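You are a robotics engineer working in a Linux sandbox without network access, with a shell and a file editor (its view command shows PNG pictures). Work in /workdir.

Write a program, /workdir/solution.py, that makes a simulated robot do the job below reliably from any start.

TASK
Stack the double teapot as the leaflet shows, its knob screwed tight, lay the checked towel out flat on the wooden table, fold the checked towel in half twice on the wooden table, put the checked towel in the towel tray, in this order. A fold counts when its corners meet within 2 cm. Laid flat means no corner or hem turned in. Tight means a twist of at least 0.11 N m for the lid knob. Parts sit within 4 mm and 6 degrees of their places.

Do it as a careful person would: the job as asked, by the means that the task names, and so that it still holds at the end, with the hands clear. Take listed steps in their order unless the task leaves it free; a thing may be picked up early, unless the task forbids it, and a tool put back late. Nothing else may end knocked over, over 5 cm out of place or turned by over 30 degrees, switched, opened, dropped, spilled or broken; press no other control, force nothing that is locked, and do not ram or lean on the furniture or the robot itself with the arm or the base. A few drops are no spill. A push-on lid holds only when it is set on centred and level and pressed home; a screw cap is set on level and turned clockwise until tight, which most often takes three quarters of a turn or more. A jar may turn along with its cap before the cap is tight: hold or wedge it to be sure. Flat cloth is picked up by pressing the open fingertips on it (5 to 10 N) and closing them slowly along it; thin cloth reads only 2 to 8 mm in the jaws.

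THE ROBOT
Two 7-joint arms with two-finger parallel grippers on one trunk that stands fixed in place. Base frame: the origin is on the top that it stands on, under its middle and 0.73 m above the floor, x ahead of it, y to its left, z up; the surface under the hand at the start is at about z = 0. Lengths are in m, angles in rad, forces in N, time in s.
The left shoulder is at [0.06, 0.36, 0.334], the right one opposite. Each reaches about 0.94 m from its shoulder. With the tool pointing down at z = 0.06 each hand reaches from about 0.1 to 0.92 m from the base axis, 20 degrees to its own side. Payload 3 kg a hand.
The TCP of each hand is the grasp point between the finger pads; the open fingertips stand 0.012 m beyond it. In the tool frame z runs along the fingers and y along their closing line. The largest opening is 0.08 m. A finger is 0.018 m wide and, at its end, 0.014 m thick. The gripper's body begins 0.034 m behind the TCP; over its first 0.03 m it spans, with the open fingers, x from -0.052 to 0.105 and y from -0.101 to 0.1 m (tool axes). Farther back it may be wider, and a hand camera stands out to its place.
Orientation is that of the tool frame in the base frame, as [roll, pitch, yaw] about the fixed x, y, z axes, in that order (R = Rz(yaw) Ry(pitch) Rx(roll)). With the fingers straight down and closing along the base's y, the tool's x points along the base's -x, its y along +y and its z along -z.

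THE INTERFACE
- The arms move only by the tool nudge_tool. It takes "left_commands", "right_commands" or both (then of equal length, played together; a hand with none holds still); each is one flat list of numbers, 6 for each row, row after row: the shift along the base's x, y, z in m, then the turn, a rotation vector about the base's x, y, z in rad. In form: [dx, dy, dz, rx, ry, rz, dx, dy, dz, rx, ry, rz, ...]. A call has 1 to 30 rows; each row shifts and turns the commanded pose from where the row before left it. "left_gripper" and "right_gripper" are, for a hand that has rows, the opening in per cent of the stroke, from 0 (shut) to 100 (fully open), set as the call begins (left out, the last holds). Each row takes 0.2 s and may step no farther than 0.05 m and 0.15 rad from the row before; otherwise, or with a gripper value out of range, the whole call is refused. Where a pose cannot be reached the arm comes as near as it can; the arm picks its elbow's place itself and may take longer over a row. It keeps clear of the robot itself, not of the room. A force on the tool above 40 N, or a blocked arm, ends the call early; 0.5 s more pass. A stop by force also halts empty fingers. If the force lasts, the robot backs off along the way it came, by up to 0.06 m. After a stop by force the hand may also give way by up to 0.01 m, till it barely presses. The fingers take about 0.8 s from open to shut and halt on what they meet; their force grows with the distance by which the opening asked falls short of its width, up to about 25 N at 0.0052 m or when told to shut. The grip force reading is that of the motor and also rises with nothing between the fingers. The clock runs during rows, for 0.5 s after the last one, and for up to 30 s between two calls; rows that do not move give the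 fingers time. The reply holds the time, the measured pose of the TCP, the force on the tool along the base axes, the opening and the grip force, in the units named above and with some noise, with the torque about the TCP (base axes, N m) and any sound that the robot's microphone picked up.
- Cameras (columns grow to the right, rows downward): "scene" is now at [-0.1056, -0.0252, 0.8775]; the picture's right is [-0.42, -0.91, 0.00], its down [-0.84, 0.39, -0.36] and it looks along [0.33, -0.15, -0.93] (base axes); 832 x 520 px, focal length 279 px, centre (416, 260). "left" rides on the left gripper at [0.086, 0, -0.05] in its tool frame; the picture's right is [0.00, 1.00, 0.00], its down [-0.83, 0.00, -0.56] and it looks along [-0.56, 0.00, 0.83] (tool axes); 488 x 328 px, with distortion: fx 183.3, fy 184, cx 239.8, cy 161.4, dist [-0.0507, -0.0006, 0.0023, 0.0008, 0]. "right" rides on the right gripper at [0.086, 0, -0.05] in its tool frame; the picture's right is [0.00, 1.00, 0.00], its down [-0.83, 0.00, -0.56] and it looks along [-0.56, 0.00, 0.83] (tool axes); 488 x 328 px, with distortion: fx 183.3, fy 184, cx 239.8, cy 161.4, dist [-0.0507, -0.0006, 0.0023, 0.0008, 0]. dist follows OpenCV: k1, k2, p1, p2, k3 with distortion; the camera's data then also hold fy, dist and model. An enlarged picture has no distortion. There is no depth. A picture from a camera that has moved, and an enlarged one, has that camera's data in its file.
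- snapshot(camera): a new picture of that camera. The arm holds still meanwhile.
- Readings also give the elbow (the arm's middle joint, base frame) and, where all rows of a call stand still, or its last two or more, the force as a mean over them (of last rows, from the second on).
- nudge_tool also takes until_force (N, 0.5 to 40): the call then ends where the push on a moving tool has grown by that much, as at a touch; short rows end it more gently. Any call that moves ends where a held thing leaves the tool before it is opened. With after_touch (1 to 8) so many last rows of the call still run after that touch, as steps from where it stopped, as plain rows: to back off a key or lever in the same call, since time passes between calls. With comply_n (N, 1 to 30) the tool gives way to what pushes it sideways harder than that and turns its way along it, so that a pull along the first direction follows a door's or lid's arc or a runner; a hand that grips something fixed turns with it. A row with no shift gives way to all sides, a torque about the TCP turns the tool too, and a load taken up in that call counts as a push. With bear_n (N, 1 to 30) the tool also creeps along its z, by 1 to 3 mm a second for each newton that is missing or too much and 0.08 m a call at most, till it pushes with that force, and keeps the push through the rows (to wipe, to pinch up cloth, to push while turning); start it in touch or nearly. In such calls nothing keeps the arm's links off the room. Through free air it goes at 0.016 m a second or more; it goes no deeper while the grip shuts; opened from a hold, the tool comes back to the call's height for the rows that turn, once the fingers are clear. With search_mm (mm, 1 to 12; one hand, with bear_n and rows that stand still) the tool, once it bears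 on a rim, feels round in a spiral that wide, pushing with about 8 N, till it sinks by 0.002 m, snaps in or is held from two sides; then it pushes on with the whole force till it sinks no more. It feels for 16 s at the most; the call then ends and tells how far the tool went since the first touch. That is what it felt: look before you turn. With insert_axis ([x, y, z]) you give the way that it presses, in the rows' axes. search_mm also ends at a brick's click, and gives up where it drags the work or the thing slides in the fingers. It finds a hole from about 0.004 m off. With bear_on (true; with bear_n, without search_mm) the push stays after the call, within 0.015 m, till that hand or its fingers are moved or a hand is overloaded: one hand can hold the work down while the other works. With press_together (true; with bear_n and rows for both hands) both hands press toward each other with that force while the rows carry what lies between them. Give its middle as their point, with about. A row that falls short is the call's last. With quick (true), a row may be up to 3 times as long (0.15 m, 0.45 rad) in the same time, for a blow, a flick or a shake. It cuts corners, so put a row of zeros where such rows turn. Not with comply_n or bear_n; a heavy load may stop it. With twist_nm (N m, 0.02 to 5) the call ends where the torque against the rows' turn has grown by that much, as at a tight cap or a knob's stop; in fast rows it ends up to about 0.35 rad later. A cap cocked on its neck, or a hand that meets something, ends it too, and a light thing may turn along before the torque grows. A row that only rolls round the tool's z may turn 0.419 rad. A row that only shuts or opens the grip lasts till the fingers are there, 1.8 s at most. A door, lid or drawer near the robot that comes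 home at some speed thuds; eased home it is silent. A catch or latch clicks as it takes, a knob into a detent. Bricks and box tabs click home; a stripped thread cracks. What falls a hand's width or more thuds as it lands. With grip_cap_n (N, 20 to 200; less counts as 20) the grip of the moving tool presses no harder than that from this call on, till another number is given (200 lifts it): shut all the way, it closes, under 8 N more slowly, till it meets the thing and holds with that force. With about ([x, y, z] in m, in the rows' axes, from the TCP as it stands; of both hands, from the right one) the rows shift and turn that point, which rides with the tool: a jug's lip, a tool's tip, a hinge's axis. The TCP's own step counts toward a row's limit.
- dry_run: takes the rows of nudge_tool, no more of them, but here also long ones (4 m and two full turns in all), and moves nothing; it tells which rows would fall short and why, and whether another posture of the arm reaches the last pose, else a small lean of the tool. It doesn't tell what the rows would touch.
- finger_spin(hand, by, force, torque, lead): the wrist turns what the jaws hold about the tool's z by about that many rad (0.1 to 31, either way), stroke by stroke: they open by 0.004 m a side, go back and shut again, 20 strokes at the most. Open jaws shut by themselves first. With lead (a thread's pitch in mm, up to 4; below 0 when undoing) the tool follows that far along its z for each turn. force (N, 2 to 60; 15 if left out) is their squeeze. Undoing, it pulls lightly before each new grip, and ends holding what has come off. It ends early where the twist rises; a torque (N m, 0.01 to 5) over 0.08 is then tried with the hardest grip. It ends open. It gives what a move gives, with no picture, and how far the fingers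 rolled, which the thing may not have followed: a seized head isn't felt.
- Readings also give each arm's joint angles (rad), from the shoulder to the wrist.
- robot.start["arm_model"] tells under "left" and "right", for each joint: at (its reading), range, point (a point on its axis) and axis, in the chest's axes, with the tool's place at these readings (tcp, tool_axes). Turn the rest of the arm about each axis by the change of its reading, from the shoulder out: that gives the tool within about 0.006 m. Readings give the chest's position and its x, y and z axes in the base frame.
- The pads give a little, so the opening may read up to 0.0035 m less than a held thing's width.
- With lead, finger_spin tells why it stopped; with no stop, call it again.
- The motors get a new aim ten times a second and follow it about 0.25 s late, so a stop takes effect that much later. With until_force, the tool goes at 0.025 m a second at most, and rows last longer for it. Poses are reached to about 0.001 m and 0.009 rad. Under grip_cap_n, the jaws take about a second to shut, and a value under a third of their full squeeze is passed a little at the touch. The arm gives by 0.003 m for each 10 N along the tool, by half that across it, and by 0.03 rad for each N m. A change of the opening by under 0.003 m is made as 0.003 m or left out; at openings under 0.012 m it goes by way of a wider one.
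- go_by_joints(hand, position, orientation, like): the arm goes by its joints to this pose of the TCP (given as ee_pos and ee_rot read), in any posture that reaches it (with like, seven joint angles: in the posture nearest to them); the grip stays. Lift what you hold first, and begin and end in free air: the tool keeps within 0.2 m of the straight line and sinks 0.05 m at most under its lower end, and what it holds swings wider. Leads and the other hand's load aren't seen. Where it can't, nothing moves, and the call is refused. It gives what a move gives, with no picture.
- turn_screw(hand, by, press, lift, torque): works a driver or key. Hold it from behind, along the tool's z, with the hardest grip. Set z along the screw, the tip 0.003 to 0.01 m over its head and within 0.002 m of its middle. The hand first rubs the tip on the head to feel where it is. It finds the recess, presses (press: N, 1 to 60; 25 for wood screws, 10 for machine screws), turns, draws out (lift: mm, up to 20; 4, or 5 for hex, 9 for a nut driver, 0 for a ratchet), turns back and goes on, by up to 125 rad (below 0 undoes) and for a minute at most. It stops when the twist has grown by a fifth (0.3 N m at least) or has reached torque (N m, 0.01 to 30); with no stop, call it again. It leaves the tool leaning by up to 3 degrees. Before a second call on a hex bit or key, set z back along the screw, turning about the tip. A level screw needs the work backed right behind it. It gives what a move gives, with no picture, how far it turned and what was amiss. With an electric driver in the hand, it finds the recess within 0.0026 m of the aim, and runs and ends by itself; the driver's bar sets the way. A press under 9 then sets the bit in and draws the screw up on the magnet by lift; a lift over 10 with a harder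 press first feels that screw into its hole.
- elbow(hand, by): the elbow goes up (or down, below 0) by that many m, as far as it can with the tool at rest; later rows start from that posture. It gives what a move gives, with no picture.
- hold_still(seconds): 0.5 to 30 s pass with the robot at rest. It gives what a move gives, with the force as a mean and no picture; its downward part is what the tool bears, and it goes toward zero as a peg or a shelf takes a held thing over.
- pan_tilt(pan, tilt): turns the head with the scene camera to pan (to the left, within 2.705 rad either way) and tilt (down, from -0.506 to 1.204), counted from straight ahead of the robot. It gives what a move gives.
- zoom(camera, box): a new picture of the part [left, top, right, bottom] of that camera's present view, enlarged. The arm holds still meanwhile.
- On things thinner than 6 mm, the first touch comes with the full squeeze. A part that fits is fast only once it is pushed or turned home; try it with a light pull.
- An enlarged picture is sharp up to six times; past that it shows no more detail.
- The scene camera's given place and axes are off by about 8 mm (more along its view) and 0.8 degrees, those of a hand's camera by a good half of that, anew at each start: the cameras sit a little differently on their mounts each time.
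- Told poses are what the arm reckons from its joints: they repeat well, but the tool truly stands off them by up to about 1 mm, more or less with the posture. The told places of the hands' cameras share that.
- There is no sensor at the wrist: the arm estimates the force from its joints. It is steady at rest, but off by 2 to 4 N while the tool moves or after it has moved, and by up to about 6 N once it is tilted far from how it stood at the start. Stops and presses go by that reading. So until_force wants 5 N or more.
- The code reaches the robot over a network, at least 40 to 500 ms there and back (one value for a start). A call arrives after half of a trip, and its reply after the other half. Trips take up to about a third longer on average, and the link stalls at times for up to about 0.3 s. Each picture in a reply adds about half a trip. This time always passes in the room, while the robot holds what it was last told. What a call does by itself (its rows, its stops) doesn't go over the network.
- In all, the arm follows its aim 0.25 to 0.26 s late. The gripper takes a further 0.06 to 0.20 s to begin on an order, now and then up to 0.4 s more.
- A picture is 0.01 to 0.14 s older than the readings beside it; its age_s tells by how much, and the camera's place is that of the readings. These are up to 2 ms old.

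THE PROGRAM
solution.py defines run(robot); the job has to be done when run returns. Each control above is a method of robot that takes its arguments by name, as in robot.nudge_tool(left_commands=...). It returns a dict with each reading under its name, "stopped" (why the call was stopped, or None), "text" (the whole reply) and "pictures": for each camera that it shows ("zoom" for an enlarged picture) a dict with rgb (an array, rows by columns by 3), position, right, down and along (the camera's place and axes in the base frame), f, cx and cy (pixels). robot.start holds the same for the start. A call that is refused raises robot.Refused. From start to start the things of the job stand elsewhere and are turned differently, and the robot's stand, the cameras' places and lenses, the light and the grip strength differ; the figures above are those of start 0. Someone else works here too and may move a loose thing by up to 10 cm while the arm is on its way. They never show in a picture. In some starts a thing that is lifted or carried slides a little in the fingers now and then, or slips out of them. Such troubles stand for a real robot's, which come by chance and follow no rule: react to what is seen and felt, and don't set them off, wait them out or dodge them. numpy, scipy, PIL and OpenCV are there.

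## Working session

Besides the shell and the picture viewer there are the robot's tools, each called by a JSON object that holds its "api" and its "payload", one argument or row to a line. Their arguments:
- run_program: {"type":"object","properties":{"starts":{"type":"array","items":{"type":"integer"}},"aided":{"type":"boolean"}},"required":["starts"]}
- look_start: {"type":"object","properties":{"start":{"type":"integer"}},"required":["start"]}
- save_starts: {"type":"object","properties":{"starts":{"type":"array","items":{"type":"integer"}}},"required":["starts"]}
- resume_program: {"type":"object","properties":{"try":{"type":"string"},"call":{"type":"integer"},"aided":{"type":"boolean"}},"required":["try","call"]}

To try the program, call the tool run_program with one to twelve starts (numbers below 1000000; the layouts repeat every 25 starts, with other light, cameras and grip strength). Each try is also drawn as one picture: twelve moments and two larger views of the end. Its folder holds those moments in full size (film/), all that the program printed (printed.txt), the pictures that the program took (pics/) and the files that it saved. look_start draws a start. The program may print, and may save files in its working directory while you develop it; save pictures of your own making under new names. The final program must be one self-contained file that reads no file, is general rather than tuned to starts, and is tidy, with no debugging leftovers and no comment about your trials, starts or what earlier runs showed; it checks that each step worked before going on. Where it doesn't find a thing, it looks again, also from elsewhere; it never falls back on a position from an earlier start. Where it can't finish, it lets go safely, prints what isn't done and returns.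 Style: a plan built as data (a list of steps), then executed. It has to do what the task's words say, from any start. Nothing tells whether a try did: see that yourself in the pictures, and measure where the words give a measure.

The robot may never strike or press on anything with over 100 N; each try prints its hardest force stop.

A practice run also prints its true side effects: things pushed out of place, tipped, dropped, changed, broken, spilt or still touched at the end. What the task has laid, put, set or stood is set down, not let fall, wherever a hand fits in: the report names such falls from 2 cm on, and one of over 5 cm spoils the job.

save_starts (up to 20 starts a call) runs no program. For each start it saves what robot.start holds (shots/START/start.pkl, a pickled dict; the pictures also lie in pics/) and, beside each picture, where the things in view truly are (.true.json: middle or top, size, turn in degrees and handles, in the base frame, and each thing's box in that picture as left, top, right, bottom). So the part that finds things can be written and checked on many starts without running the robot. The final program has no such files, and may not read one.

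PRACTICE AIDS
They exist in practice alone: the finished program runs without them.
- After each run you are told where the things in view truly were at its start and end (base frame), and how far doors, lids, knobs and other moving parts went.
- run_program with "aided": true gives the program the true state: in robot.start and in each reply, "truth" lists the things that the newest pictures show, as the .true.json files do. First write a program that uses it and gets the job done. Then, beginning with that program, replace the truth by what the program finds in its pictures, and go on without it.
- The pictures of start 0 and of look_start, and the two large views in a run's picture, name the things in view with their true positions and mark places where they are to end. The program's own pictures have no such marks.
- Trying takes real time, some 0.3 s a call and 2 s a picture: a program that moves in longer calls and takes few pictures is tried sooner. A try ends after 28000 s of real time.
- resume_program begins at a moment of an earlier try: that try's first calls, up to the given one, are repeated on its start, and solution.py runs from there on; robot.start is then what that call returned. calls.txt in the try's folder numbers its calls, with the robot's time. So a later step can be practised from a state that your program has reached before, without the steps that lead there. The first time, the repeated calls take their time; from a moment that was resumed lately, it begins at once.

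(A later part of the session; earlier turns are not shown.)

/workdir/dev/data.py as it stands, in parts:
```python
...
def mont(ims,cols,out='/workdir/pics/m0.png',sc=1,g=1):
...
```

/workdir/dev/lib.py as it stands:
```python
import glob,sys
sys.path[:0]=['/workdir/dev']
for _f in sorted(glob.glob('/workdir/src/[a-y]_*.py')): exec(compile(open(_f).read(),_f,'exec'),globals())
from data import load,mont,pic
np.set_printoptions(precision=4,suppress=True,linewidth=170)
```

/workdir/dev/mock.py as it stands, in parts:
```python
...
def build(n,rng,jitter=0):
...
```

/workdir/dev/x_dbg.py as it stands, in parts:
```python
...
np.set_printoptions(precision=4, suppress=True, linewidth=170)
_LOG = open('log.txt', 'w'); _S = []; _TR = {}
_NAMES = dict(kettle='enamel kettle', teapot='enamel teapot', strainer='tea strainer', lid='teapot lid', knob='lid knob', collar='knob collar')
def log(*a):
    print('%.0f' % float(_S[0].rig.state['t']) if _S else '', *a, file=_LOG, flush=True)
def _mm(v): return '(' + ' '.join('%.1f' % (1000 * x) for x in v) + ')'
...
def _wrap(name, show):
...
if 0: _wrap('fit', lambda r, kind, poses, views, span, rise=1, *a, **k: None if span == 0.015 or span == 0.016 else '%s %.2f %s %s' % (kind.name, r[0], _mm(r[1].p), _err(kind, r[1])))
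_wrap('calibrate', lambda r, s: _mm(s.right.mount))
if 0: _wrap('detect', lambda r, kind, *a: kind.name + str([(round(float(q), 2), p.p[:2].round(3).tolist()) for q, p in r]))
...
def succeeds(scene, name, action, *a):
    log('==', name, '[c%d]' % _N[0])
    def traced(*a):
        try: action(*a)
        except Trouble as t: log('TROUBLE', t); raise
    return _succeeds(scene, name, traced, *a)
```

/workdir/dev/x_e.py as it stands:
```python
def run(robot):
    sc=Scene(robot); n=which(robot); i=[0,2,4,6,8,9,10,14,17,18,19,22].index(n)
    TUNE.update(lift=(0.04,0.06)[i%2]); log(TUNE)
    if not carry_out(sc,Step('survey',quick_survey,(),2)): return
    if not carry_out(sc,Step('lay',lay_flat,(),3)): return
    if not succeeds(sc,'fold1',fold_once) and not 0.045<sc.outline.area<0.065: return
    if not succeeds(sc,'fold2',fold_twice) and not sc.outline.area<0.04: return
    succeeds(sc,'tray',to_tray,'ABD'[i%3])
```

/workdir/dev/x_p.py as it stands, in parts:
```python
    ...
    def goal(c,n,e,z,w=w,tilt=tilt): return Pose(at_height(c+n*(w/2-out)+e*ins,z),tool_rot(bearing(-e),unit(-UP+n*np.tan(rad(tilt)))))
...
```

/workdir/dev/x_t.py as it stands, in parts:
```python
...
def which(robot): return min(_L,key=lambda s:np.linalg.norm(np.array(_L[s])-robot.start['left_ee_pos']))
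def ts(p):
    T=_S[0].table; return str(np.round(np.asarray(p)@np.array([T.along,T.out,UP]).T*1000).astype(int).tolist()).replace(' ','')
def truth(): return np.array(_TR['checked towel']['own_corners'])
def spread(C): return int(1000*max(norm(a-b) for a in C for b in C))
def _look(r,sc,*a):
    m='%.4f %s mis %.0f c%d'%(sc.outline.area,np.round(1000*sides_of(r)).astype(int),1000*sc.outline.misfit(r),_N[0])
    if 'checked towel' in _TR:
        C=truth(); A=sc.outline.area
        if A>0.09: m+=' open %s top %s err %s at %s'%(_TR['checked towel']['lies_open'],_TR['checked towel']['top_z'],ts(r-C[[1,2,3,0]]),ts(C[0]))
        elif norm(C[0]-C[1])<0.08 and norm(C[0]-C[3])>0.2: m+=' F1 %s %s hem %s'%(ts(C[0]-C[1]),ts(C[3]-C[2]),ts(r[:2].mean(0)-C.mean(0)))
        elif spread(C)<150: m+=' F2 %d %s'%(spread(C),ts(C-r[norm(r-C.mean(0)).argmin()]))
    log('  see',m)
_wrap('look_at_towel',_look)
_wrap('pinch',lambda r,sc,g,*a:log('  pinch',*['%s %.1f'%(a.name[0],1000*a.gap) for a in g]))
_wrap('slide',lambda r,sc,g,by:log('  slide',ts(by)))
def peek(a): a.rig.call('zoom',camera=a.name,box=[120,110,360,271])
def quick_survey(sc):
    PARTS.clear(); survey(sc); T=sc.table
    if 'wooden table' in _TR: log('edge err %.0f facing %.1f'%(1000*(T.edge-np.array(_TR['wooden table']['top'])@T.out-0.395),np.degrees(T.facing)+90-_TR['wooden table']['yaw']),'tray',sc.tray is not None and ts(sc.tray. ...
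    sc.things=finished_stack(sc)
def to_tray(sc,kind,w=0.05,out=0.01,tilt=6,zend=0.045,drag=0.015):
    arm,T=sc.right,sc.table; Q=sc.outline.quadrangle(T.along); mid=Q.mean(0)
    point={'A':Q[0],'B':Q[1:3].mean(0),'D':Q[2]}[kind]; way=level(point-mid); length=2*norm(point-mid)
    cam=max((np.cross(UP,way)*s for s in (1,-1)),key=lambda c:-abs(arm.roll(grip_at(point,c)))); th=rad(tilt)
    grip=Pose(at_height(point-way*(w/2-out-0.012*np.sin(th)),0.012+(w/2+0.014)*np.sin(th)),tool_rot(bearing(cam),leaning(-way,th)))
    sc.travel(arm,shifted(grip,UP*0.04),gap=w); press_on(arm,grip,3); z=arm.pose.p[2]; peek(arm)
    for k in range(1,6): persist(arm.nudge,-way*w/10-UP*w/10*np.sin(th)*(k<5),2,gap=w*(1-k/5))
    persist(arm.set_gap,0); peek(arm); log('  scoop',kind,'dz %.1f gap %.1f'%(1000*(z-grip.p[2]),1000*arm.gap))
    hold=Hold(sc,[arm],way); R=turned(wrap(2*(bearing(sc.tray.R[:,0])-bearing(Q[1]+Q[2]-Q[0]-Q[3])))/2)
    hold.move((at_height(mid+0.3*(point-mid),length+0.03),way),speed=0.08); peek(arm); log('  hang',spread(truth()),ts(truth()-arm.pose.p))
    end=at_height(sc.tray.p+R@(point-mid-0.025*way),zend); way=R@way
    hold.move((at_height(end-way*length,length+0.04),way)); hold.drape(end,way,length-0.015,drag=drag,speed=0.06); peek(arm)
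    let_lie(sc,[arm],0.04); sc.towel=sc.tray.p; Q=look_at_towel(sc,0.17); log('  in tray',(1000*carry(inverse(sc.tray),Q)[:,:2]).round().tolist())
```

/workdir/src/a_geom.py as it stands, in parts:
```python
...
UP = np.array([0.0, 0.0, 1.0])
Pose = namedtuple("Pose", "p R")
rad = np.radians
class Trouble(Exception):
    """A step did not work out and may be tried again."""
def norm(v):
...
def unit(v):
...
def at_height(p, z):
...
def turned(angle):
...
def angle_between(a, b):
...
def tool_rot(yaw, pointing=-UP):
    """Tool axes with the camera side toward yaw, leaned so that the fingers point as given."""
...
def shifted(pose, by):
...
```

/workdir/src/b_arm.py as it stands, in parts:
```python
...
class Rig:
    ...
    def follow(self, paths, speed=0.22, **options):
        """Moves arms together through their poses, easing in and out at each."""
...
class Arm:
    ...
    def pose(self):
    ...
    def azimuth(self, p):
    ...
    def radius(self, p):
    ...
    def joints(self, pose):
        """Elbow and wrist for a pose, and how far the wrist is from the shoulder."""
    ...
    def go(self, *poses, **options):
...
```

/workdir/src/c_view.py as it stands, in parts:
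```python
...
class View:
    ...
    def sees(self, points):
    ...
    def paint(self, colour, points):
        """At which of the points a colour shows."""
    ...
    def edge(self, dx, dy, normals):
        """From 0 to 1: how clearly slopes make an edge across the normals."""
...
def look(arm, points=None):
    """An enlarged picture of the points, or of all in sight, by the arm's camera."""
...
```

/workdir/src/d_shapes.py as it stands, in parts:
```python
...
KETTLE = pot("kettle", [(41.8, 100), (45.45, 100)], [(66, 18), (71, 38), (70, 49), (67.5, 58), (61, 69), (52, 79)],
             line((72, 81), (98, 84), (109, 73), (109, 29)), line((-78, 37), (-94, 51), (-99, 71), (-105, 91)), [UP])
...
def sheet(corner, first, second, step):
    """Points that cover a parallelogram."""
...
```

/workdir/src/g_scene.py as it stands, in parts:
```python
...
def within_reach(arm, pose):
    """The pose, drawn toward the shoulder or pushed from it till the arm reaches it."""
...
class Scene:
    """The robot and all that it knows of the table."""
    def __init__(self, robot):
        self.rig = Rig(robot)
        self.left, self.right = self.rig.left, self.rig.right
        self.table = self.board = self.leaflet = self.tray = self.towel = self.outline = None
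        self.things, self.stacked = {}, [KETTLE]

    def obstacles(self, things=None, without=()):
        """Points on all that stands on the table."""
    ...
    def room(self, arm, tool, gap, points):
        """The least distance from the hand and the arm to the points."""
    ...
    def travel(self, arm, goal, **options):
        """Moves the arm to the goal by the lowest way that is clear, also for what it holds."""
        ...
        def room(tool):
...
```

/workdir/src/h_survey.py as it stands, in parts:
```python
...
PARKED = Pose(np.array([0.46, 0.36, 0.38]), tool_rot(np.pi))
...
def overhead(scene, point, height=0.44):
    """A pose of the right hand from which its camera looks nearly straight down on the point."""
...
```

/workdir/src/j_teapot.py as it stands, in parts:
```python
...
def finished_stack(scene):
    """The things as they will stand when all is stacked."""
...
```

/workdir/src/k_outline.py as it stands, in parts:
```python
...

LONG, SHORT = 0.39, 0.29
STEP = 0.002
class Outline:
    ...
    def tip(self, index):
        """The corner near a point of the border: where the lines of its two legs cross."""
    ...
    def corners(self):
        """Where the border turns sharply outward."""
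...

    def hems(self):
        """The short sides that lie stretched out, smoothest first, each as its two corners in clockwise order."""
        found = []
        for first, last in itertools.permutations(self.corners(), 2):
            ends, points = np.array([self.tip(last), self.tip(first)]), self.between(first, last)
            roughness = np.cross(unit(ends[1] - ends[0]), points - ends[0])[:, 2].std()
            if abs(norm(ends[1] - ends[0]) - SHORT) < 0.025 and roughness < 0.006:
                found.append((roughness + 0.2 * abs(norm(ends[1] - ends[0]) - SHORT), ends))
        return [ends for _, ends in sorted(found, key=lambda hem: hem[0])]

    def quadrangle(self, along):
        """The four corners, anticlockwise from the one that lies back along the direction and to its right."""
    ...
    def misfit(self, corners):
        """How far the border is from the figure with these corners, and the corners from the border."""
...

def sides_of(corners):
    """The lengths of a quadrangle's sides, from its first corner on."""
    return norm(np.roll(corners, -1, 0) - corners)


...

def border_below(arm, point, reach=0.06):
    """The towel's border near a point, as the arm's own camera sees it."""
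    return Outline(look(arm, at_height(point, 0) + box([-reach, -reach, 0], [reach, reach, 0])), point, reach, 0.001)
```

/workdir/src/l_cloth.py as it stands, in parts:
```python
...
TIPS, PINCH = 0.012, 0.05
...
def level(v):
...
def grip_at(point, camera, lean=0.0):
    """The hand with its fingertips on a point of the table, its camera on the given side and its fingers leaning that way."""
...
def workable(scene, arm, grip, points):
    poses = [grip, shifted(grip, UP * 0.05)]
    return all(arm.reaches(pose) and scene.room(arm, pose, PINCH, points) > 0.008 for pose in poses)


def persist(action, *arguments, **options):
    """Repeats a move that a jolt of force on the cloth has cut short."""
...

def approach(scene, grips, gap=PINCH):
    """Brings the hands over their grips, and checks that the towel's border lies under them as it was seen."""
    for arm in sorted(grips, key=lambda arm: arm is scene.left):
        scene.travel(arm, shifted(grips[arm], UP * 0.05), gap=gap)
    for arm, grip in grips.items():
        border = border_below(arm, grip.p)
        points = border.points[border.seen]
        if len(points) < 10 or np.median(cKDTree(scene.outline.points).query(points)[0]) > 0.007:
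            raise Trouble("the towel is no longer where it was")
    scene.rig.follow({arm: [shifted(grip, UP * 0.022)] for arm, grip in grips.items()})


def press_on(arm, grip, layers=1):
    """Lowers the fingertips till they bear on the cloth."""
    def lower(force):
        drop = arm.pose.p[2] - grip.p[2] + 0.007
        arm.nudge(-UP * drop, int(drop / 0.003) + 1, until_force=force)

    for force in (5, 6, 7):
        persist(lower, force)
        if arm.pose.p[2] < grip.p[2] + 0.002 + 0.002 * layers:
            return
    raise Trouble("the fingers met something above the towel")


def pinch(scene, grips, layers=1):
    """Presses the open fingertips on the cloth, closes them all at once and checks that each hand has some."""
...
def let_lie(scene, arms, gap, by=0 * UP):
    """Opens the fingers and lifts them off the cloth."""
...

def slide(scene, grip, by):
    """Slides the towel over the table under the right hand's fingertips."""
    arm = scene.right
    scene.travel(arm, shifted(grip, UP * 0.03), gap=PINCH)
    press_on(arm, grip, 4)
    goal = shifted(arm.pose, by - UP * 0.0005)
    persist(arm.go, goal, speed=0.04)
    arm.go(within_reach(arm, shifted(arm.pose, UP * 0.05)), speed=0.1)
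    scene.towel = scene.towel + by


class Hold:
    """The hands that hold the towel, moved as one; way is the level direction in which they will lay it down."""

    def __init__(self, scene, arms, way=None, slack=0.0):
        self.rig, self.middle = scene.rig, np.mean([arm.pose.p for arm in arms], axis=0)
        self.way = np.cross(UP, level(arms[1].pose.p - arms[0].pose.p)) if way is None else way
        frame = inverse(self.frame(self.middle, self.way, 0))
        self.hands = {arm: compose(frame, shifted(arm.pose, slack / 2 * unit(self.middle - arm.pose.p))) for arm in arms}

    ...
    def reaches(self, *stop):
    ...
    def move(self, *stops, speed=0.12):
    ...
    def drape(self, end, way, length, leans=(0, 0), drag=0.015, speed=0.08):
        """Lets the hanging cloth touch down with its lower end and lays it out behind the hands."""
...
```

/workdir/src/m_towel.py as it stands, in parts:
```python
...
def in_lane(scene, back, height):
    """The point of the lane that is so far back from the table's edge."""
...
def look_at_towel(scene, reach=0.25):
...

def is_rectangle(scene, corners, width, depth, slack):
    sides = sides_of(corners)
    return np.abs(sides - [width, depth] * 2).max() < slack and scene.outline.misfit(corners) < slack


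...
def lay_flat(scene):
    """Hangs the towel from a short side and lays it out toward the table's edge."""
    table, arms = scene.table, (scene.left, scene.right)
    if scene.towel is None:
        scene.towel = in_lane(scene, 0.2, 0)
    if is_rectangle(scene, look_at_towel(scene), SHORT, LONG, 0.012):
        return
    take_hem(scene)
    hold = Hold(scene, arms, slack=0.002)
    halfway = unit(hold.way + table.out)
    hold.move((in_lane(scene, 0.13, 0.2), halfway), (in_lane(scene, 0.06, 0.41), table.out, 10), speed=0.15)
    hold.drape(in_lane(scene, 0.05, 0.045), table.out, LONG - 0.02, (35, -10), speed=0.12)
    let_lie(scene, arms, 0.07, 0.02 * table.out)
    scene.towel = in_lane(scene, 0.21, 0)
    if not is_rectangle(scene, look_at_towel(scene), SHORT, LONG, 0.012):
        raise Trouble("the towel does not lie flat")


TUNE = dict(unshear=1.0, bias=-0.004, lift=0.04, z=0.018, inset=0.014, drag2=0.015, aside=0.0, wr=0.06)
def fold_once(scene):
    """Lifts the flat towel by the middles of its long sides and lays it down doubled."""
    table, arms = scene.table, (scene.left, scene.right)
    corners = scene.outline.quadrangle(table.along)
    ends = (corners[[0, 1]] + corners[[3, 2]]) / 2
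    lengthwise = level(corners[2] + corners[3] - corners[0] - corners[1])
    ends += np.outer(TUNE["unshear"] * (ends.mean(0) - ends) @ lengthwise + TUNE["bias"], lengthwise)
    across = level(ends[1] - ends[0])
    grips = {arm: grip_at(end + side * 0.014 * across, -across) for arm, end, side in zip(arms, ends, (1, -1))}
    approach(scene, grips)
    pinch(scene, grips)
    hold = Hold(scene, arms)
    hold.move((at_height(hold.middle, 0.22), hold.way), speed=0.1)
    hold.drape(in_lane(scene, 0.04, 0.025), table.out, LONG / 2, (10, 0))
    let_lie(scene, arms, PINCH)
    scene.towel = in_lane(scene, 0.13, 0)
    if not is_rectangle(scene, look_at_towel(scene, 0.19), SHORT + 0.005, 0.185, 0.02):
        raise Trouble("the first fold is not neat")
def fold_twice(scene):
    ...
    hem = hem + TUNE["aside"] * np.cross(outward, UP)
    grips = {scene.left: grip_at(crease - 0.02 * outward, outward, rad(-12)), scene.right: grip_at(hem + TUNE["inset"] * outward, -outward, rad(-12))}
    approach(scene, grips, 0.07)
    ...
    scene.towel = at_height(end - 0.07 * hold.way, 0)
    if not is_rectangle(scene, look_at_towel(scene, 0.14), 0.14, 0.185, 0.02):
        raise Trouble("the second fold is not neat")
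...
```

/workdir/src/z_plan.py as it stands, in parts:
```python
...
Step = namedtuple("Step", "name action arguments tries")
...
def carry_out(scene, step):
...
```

```bash
cd /workdir && for s in 0 14 17 4 18 10; do ls runs/042_start$s/pics | tr '\n' ' ' | sed 's/_zoom.png//g; s/[0-9]*_zoom.json//g; s/[0-9]*_zoom.true.json//g; s/  */ /g' | cut -c1-330; echo; done; head -42 runs/042_start0/calls.txt | tail -8 | cut -c1-110
```

```text
000_left.json 000_left.png 000_right.json 000_right.png 000_scene.json 000_scene.png 002 005 006 007 008 009 011 014 016 019 023 027 028 048 052 056 057 076 079 083 084 103 107 108 126 130 

000_left.json 000_left.png 000_right.json 000_right.png 000_scene.json 000_scene.png 002 005 006 007 008 009 011 014 016 019 023 027 028 048 052 056 057 066 070 071 

000_left.json 000_left.png 000_right.json 000_right.png 000_scene.json 000_scene.png 002 005 006 007 008 009 011 014 016 019 023 027 028 048 052 056 057 076 079 083 084 103 

000_left.json 000_left.png 000_right.json 000_right.png 000_scene.json 000_scene.png 002 005 006 007 008 009 011 014 016 019 023 027 028 048 052 055 059 

000_left.json 000_left.png 000_right.json 000_right.png 000_scene.json 000_scene.png 002 005 006 007 008 009 011 014 016 019 023 032 041 050 054 055 074 077 086 095 098 107 

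000_left.json 000_left.png 000_right.json 000_right.png 000_scene.json 000_scene.png 003 005 006 007 008 009 012 014 017 019 023 033 042 045 048 052 053 075 

35 64.6 s nudge_tool
36 67.3 s nudge_tool
37 70.5 s nudge_tool
38 70.6 s zoom
39 71.6 s nudge_tool
40 72.4 s nudge_tool
41 72.5 s zoom
42 75.9 s nudge_tool
```

```bash
cd /workdir && cat > dev/mp <<'E'
#!/bin/bash
# mp cols scale run start:pic,pic ...
c=$1; sc=$2; r=$3; shift 3; f=""
for a in "$@"; do s=${a%%:*}; for p in $(echo ${a#*:} | tr , ' '); do f="$f $(ls /workdir/runs/${r}_start$s/pics/$(printf %03d $((10#$p)))_*.png | head -1)"; done; done
G=${G:-0.8} python /workdir/dev/mont.py /workdir/pics/m0.png $c $sc $f
E
chmod +x dev/mp; dev/mp 4 0.75 042 0:48,126,130 14:48,56 17:103 4:48 18:32,50 10:33,42,75
```

```text
(no output)
```

View /workdir/pics/m0.png

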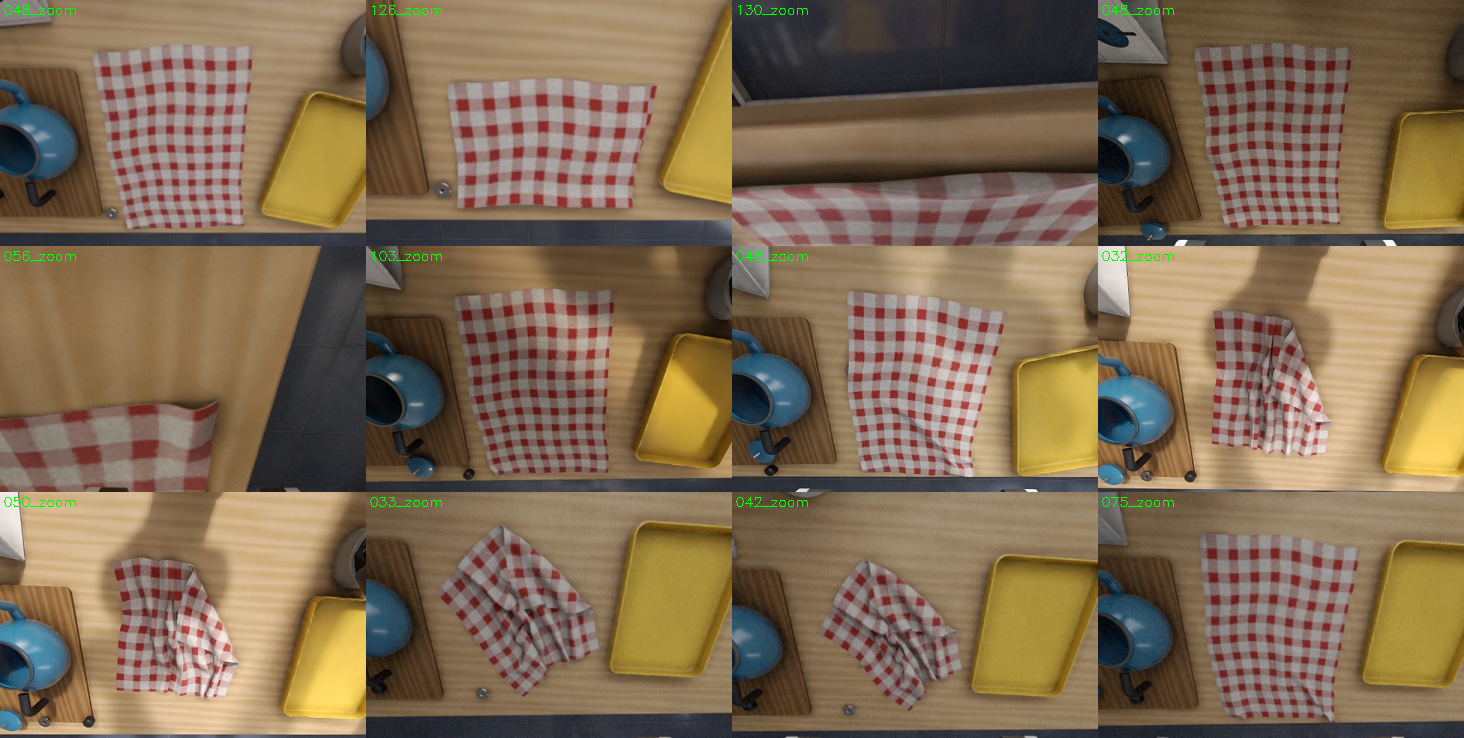

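```bash
cd /workdir
python - <<'E'
p='/workdir/src/m_towel.py'; s=open(p).read()
a=s.index('def is_rectangle'); b=s.index('TUNE =')
s=s[:a]+'''def is_rectangle(scene, corners, width, depth, slack=0.016):
    return np.abs(sides_of(corners) - [width, depth] * 2).max() < slack and scene.outline.misfit(corners) < 0.022


def hem_grip(scene, side, ends, points):
    """A grip across the hem at its left (0) or right (1) corner, or None if that side's hand cannot work there."""
    outward, inward = level(ends[side] - ends[1 - side]), np.cross(level(ends[1] - ends[0]), UP)
    options = (grip_at(ends[side] + 0.015 * inward - 0.016 * outward, outward, rad(lean)) for lean in (0, 8, 15, 23))
    return next((grip for grip in options if workable(scene, scene.arms[side], grip, points)), None)


def swing_corner(scene, side, ends, points):
    """Slides one corner of the hem about the other to where its hand can take it; gives the corners' new places."""
    outward, inward = level(ends[side] - ends[1 - side]), np.cross(level(ends[1] - ends[0]), UP)
    pivot = ends[1 - side]

    def swung(pose, angle):
        return Pose(pivot + turned(angle) @ (pose.p - pivot), turned(angle) @ pose.R)

    for angle in sorted(rad(np.arange(-36, 37, 3)), key=abs):
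        angle, places = angle + rad(3) * np.sign(angle), [pivot + (ends - pivot) @ turned(a).T for a in (angle, angle + rad(3) * np.sign(angle))]
        if all(hem_grip(scene, side, place, points) for place in places):
            for camera, lean in itertools.product((inward, -inward), rad([0, -8])):
                grip = grip_at(ends[side] + 0.018 * inward - 0.05 * outward, camera, lean)
                if all(workable(scene, scene.right, pose, points) for pose in (grip, swung(grip, angle))):
                    slide(scene, grip, swung(grip, angle))
                    return places[1]
    raise Trouble("the towel's hem is out of reach")


def take_hem(scene):
    """Takes a short side of the towel by its corners."""
    table, outline, points = scene.table, scene.outline, scene.obstacles()
    hems = [outline.quadrangle(table.along)[[3, 2]]] if outline.area > 0.9 * LONG * SHORT else []
    hems = [ends for ends in hems + outline.hems() if level(ends[1] - ends[0]) @ (table.along - table.out) > 0.4]
    if not hems:
        raise Trouble("no short side of the towel lies open")
    ends = hems[0]
    for _ in range(4):
        grips = [hem_grip(scene, side, ends, points) for side in (0, 1)]
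        if None not in grips:
            grips = dict(zip(scene.arms, grips))
            approach(scene, grips)
            return pinch(scene, grips)
        ends = swing_corner(scene, grips.index(None), ends, points)
        look_at_towel(scene)
        ends = np.array([scene.outline.corner_near(end) for end in ends])
    raise Trouble("the towel's hem is out of reach")


def lay_flat(scene):
    """Hangs the towel from a short side and lays it out toward the table's edge."""
    table = scene.table
    if scene.towel is None:
        scene.towel = in_lane(scene, 0.2, 0)
    if is_rectangle(scene, look_at_towel(scene), SHORT, LONG):
        return
    take_hem(scene)
    hold = Hold(scene, scene.arms, slack=0.002)
    halfway = unit(hold.way + table.out)
    hold.move((in_lane(scene, 0.13, 0.2), halfway), (in_lane(scene, 0.06, 0.41), table.out, 10), speed=0.15)
    hold.drape(in_lane(scene, 0.06, 0.045), table.out, LONG - 0.025, (35, -10), speed=0.12)
    let_lie(scene, scene.arms, 0.07, 0.02 * table.out)
    scene.towel = in_lane(scene, 0.22, 0)
    if not is_rectangle(scene, look_at_towel(scene), SHORT, LONG):
        raise Trouble("the towel does not lie flat")


'''+s[b:]
s=s.replace('''    ends = (corners[[0, 1]] + corners[[3, 2]]) / 2
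''','''    ends = corners[:2] + LONG / 2 * unit(corners[[3, 2]] - corners[:2])
''')
s=s.replace("table, arms = scene.table, (scene.left, scene.right)","table, arms = scene.table, scene.arms")
s=s.replace("SHORT + 0.005, 0.185, 0.02)","SHORT + 0.01, LONG / 2, 0.02)").replace("0.14, 0.185, 0.02)","0.15, 0.2, 0.02)")
s=s.replace("crease - 0.02 * outward","crease - 0.025 * outward").replace("in_lane(scene, 0.04, 0.025)","in_lane(scene, 0.05, 0.025)")
open(p,'w').write(s)

p='/workdir/src/l_cloth.py'; s=open(p).read()
a=s.index('def approach'); b=s.index('def press_on')
s=s[:a]+'''def approach(scene, grips, gap=PINCH):
    """Brings the hands over their grips, and checks that the towel still lies there as it was seen."""
    for arm in sorted(grips, key=lambda arm: arm is scene.left):
        scene.travel(arm, shifted(grips[arm], UP * 0.05), gap=gap)
    if not scene.outline.still_lies(scene.right, grips[scene.right].p):
        raise Trouble("the towel is no longer where it was")
    scene.rig.follow({arm: [shifted(grip, UP * 0.025)] for arm, grip in grips.items()})


'''+s[b:]
a=s.index('def slide'); b=s.index('class Hold')
s=s[:a]+'''def slide(scene, grip, goal):
    """Slides the cloth over the table under the right hand's fingertips."""
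    arm = scene.right
    scene.travel(arm, shifted(grip, UP * 0.03), gap=PINCH)
    press_on(arm, grip, 2)
    persist(arm.go, Pose(at_height(goal.p, arm.pose.p[2] - 0.0005), goal.R), speed=0.04)
    arm.go(within_reach(arm, shifted(arm.pose, UP * 0.05)), speed=0.1)


'''+s[b:]
open(p,'w').write(s)

p='/workdir/src/k_outline.py'; s=open(p).read()
s=s.replace("LONG, SHORT = 0.39, 0.29","LONG, SHORT = 0.392, 0.292")
a=s.index('def border_below'); s=s[:a]
s=s.replace('''    def hems(self):''','''    def corner_near(self, point):
        tips = [self.tip(index) for index in self.corners()]
        if not tips or norm(tips - point).min() > 0.04:
            raise Trouble("a corner of the towel is not where it should be")
        return tips[norm(tips - point).argmin()]

    def hems(self):''')
s=s.replace('''

def sides_of''','''
    def still_lies(self, arm, point):
        """Whether the arm's camera shows cloth and bare table round the point where the outline has them."""
        spots = at_height(point, 0.003) + sheet([-0.07, -0.07, 0], [0.14, 0, 0], [0, 0.14, 0], 0.005)
        view, border = look(arm, spots), self.points[:, :2].astype(np.float32)
        spots = spots[view.sees(spots)]
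        depths = np.array([cv2.pointPolygonTest(border, spot[:2].tolist(), True) for spot in spots])
        bare = view.paint("wood", spots)
        return (bare & (depths > 0.008)).sum() + (view.paint("check", spots) & (depths < -0.022)).sum() < 10


def sides_of''')
open(p,'w').write(s)
p='/workdir/src/g_scene.py'; s=open(p).read()
s=s.replace("self.left, self.right = self.rig.left, self.rig.right","self.left, self.right = self.arms = self.rig.left, self.rig.right")
open(p,'w').write(s)
E
cat > dev/t_lay.py <<'E'
from mock import *
for n in range(25):
    b,sc=build(n,np.random.default_rng(0)); sc.things=finished_stack(sc); C=np.array(truth(n)['checked towel']['own_corners'])*[1,1,0]; pts=sc.obstacles(); ends=C[[0,3]]; out=[]
    lib.slide=lambda s,grip,goal:out.append('slide %d %d'%(1000*(goal.p-grip.p)@sc.table.along,1000*(goal.p-grip.p)@sc.table.out))
    try:
        for _ in range(3):
            g=[hem_grip(sc,i,ends,pts) for i in (0,1)]
            if None not in g: break
            out.append(g.index(None)); ends=swing_corner(sc,g.index(None),ends,pts)
        sc.rig.follow({sc.right:[within_reach(sc.right,Pose(sc.things[KETTLE].p+UP*0.3,tool_rot(sc.right.azimuth(sc.things[KETTLE].p)+2)))],sc.left:[PARKED]})
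        out.append('A'); sc.travel(sc.left,PARKED); sc.travel(sc.right,overhead(sc,in_lane(sc,0.2,0),0.365)); out.append('B')
        for a,p in zip(sc.arms[::-1],g[::-1]): sc.travel(a,shifted(p,UP*0.05),gap=0.05)
        out=[o for o in out if o not in ('A','B')]
    except Trouble as t: print(n,out,t); continue
    if out: print(n,*out,[int(np.degrees(angle_between(p.R[:,2],-UP))+.5) for p in g])
E
cd dev; python t_lay.py
```

```text
2 0 slide -49 -5 [8, 23]
8 1 slide -37 -1 [0, 0]
9 1 slide -37 -1 [0, 0]
10 [0, 'slide -23 -9', 1] the towel's hem is out of reach
16 0 slide -48 -10 [8, 23]
18 0 slide -24 -2 [0, 8]
24 [0, 'slide -35 -10', 1] the towel's hem is out of reach
```

```bash
cd /workdir/dev && cat > /tmp/t.py <<'E'
import sys; sys.path.insert(0,'/workdir/dev')
from mock import *
for n in (10,24):
    b,sc=build(n,np.random.default_rng(0)); sc.things=finished_stack(sc); C=np.array(truth(n)['checked towel']['own_corners'])*[1,1,0]; pts=sc.obstacles(); ends=C[[0,3]]
    for ang in (0,-6,-12):
      e=ends[0]+(ends-ends[0])@turned(rad(ang)).T
      outward=level(e[1]-e[0]); inward=np.cross(outward,UP); o=[]
      for ins in (0.016,0.03):
        for lean in (15,23,30):
            g=grip_at(e[1]+0.015*inward-ins*outward,outward,rad(lean)); o.append('%d/%d r%d sp%d,%d room%d'%(1000*ins,lean,1000*sc.right.radius(g.p),1000*sc.right.joints(g)[2],1000*sc.right.joints(shifted(g,UP*.05))[2],1000*sc.room(sc.right,g,0.05,pts)))
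      print(n,ang,*o,sep=' | ')
E
python /tmp/t.py
```

```text
10 | 0 | 16/15 r191 sp185,163 room0 | 16/23 r192 sp211,193 room-2 | 16/30 r194 sp237,220 room-8 | 30/15 r204 sp196,176 room-3 | 30/23 r205 sp223,206 room-9 | 30/30 r206 sp249,233 room-12
10 | -6 | 16/15 r183 sp180,159 room23 | 16/23 r185 sp207,189 room15 | 16/30 r186 sp234,218 room10 | 30/15 r197 sp192,172 room14 | 30/23 r199 sp220,203 room9 | 30/30 r200 sp247,231 room5
10 | -12 | 16/15 r183 sp180,159 room29 | 16/23 r184 sp208,190 room23 | 16/30 r186 sp235,218 room15 | 30/15 r197 sp192,172 room29 | 30/23 r198 sp220,203 room23 | 30/30 r200 sp247,232 room15
24 | 0 | 16/15 r196 sp191,171 room12 | 16/23 r198 sp219,202 room5 | 16/30 r199 sp246,230 room0 | 30/15 r210 sp203,184 room4 | 30/23 r212 sp232,216 room-1 | 30/30 r213 sp259,244 room-3
24 | -6 | 16/15 r196 sp191,171 room29 | 16/23 r198 sp220,203 room23 | 16/30 r199 sp247,231 room15 | 30/15 r210 sp204,185 room26 | 30/23 r212 sp232,216 room20 | 30/30 r213 sp260,245 room15
24 | -12 | 16/15 r203 sp196,176 room32 | 16/23 r204 sp224,207 room24 | 16/30 r205 sp250,235 room15 | 30/15 r216 sp208,189 room32 | 30/23 r218 sp236,220 room24 | 30/30 r219 sp263,248 room15
```

```bash
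cd /workdir && sed -i 's/for lean in (0, 8, 15, 23))/for lean in (0, 8, 15, 23, 30))/' src/m_towel.py && (cd dev; python t_lay.py) && python - <<'E'
p='/workdir/dev/x_t.py'; s=open(p).read()
s=s.replace("    sc.things=finished_stack(sc)\n","    sc.right.go(within_reach(sc.right,Pose(at_height(sc.right.pose.p,0.3),sc.right.pose.R))); sc.things=finished_stack(sc)\n")
s=s.replace("    if 'wooden table' in _TR: log(","    if 0: log(")
s=s.replace("lambda r,sc,g,by:log('  slide',ts(by))","lambda r,sc,g,goal:log('  slide',ts(goal.p-g.p))")
s=s.replace("err %s at %s'%(_TR['checked towel']['lies_open'],_TR['checked towel']['top_z'],ts(r-C[[1,2,3,0]]),ts(C[0]))","z %s'%(_TR['checked towel']['lies_open'],_TR['checked towel']['top_z'],(1000*C[[0,3],2]).astype(int))")
s=s.replace("    log('  see',m)","    if sc.outline.area>0.075 or 'F' in m or not hasattr(sc,'flat') and 0: log('  see',m)")
s=s.replace("def to_tray(sc,kind,w=0.05,out=0.01,tilt=6,zend=0.045,drag=0.015):\n    arm,T=sc.right,sc.table;","def to_tray(sc,kind,w=0.05,out=0.01,tilt=6,zend=0.045,drag=0.015):\n    t=_TR['towel tray']; sc.tray=Pose(at_height(t.get('top',t.get('centre')),0),turned(rad(t['yaw']-90+90))); arm,T=sc.right,sc.table;")
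open(p,'w').write(s)
p='/workdir/dev/x_dbg.py'; s=open(p).read()
s=s.replace("    log('==', name, '[c%d]' % _N[0])\n","    if VERBOSE: log('==', name, '[c%d]' % _N[0])\n").replace("log('TROUBLE', t)","log('TROUBLE', name, t, 'c%d' % _N[0])").replace("_wrap('calibrate'","if 0: _wrap('calibrate'").replace("_LOG = open","VERBOSE = 0\ndef print(*a): pass\n_LOG = open").replace("    print('%.0f' % float","    __import__('builtins').print('%.0f' % float")
open(p,'w').write(s)
E
python - <<'E'
import sys; sys.path.insert(0,'/workdir/dev')
from truth import *
print(truth(0)['towel tray'])
E
cat > dev/x_e.py <<'E'
def run(robot):
    sc=Scene(robot); n=which(robot); i=[0,2,6,8,10,17,19,22].index(n)
    TUNE.update(lift=(0.04,0.06)[i%2]); log('lift',TUNE['lift'])
    if not carry_out(sc,Step('survey',quick_survey,(),2)): return
    if not carry_out(sc,Step('lay',lay_flat,(),3)): return
    if not succeeds(sc,'fold1',fold_once) and not 0.045<sc.outline.area<0.065: return
    if not succeeds(sc,'fold2',fold_twice) and not sc.outline.area<0.04: return
    succeeds(sc,'tray',to_tray,'ABD'[i%3])
E
./mx
```

```text
2 0 slide -37 -3 [23, 23]
8 1 slide -37 -1 [0, 0]
9 1 slide -37 -1 [0, 0]
10 [0, 'slide -23 -9', 1] the towel's hem is out of reach
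16 0 slide -36 -7 [15, 23]
18 0 slide -24 -2 [0, 8]
24 [0, 'slide -35 -10', 1] the towel's hem is out of reach
{'name': 'towel tray', 'top': [0.182, 0.142, 0.004], 'size': [0.199, 0.264], 'yaw': 123.0}
```

```bash
cd /workdir && python - <<'E'
p='/workdir/src/m_towel.py'; s=open(p).read()
a=s.index('    def swung(pose'); b=s.index('def take_hem')
s=s[:a]+'''    def swung(pose, angle):
        return Pose(pivot + (pose.p - pivot) @ turned(angle).T, turned(angle) @ pose.R)

    presses = [grip_at(ends[side] + 0.018 * inward - 0.05 * outward, camera, rad(lean)) for lean in (0, -8) for camera in (inward, -inward)]
    presses += [grip_at(ends[side] + 0.05 * inward - 0.04 * outward, outward, rad(lean)) for lean in (15, 23, 30)]
    for angle in sorted(rad(np.arange(-34.5, 35, 3)), key=abs):
        places = [swung(Pose(ends, np.eye(3)), angle - spare * np.sign(angle)).p for spare in (0, rad(4))]
        if all(hem_grip(scene, side, place, points) for place in places):
            for press in presses:
                if all(workable(scene, scene.right, pose, points) for pose in (press, swung(press, angle))):
                    slide(scene, press, swung(press, angle))
                    return places[0]
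    raise Trouble("the towel's hem is out of reach")


'''+s[b:]
open(p,'w').write(s)
E
(cd dev; python t_lay.py); ./mx
```

```text
2 0 slide -43 -4 [15, 23]
8 1 slide -43 -1 [0, 0]
9 1 slide -44 0 [0, 0]
10 0 slide -28 -12 1 slide -121 5 [0, 30]
16 0 slide -42 -9 [8, 23]
18 0 slide -18 -1 [0, 8]
24 0 slide -30 -8 1 slide -32 0 [8, 30]
```

```bash
cd /workdir && python - <<'E'
p='/workdir/src/l_cloth.py'; s=open(p).read()
s=s.replace('''    poses = [grip, shifted(grip, UP * 0.05)]
    return all(arm.reaches(pose) and scene.room(arm, pose, PINCH, points) > 0.008 for pose in poses)
''','''    poses = [grip, within_reach(arm, shifted(grip, UP * 0.05))]
    return arm.reaches(grip) and all(scene.room(arm, pose, PINCH, points) > 0.008 for pose in poses)
''')
s=s.replace("scene.travel(arm, shifted(grips[arm], UP * 0.05), gap=gap)","scene.travel(arm, within_reach(arm, shifted(grips[arm], UP * 0.05)), gap=gap)")
open(p,'w').write(s)
E
(cd dev; python t_lay.py); ./mx
```

```text
2 0 slide -43 -4 [15, 15]
8 1 slide -43 -1 [0, 0]
9 1 slide -44 0 [0, 0]
10 0 slide -28 -12 1 slide -32 -4 [0, 30]
16 0 slide -42 -9 [8, 15]
18 0 slide -18 -1 [0, 0]
24 0 slide -30 -8 [8, 23]
```

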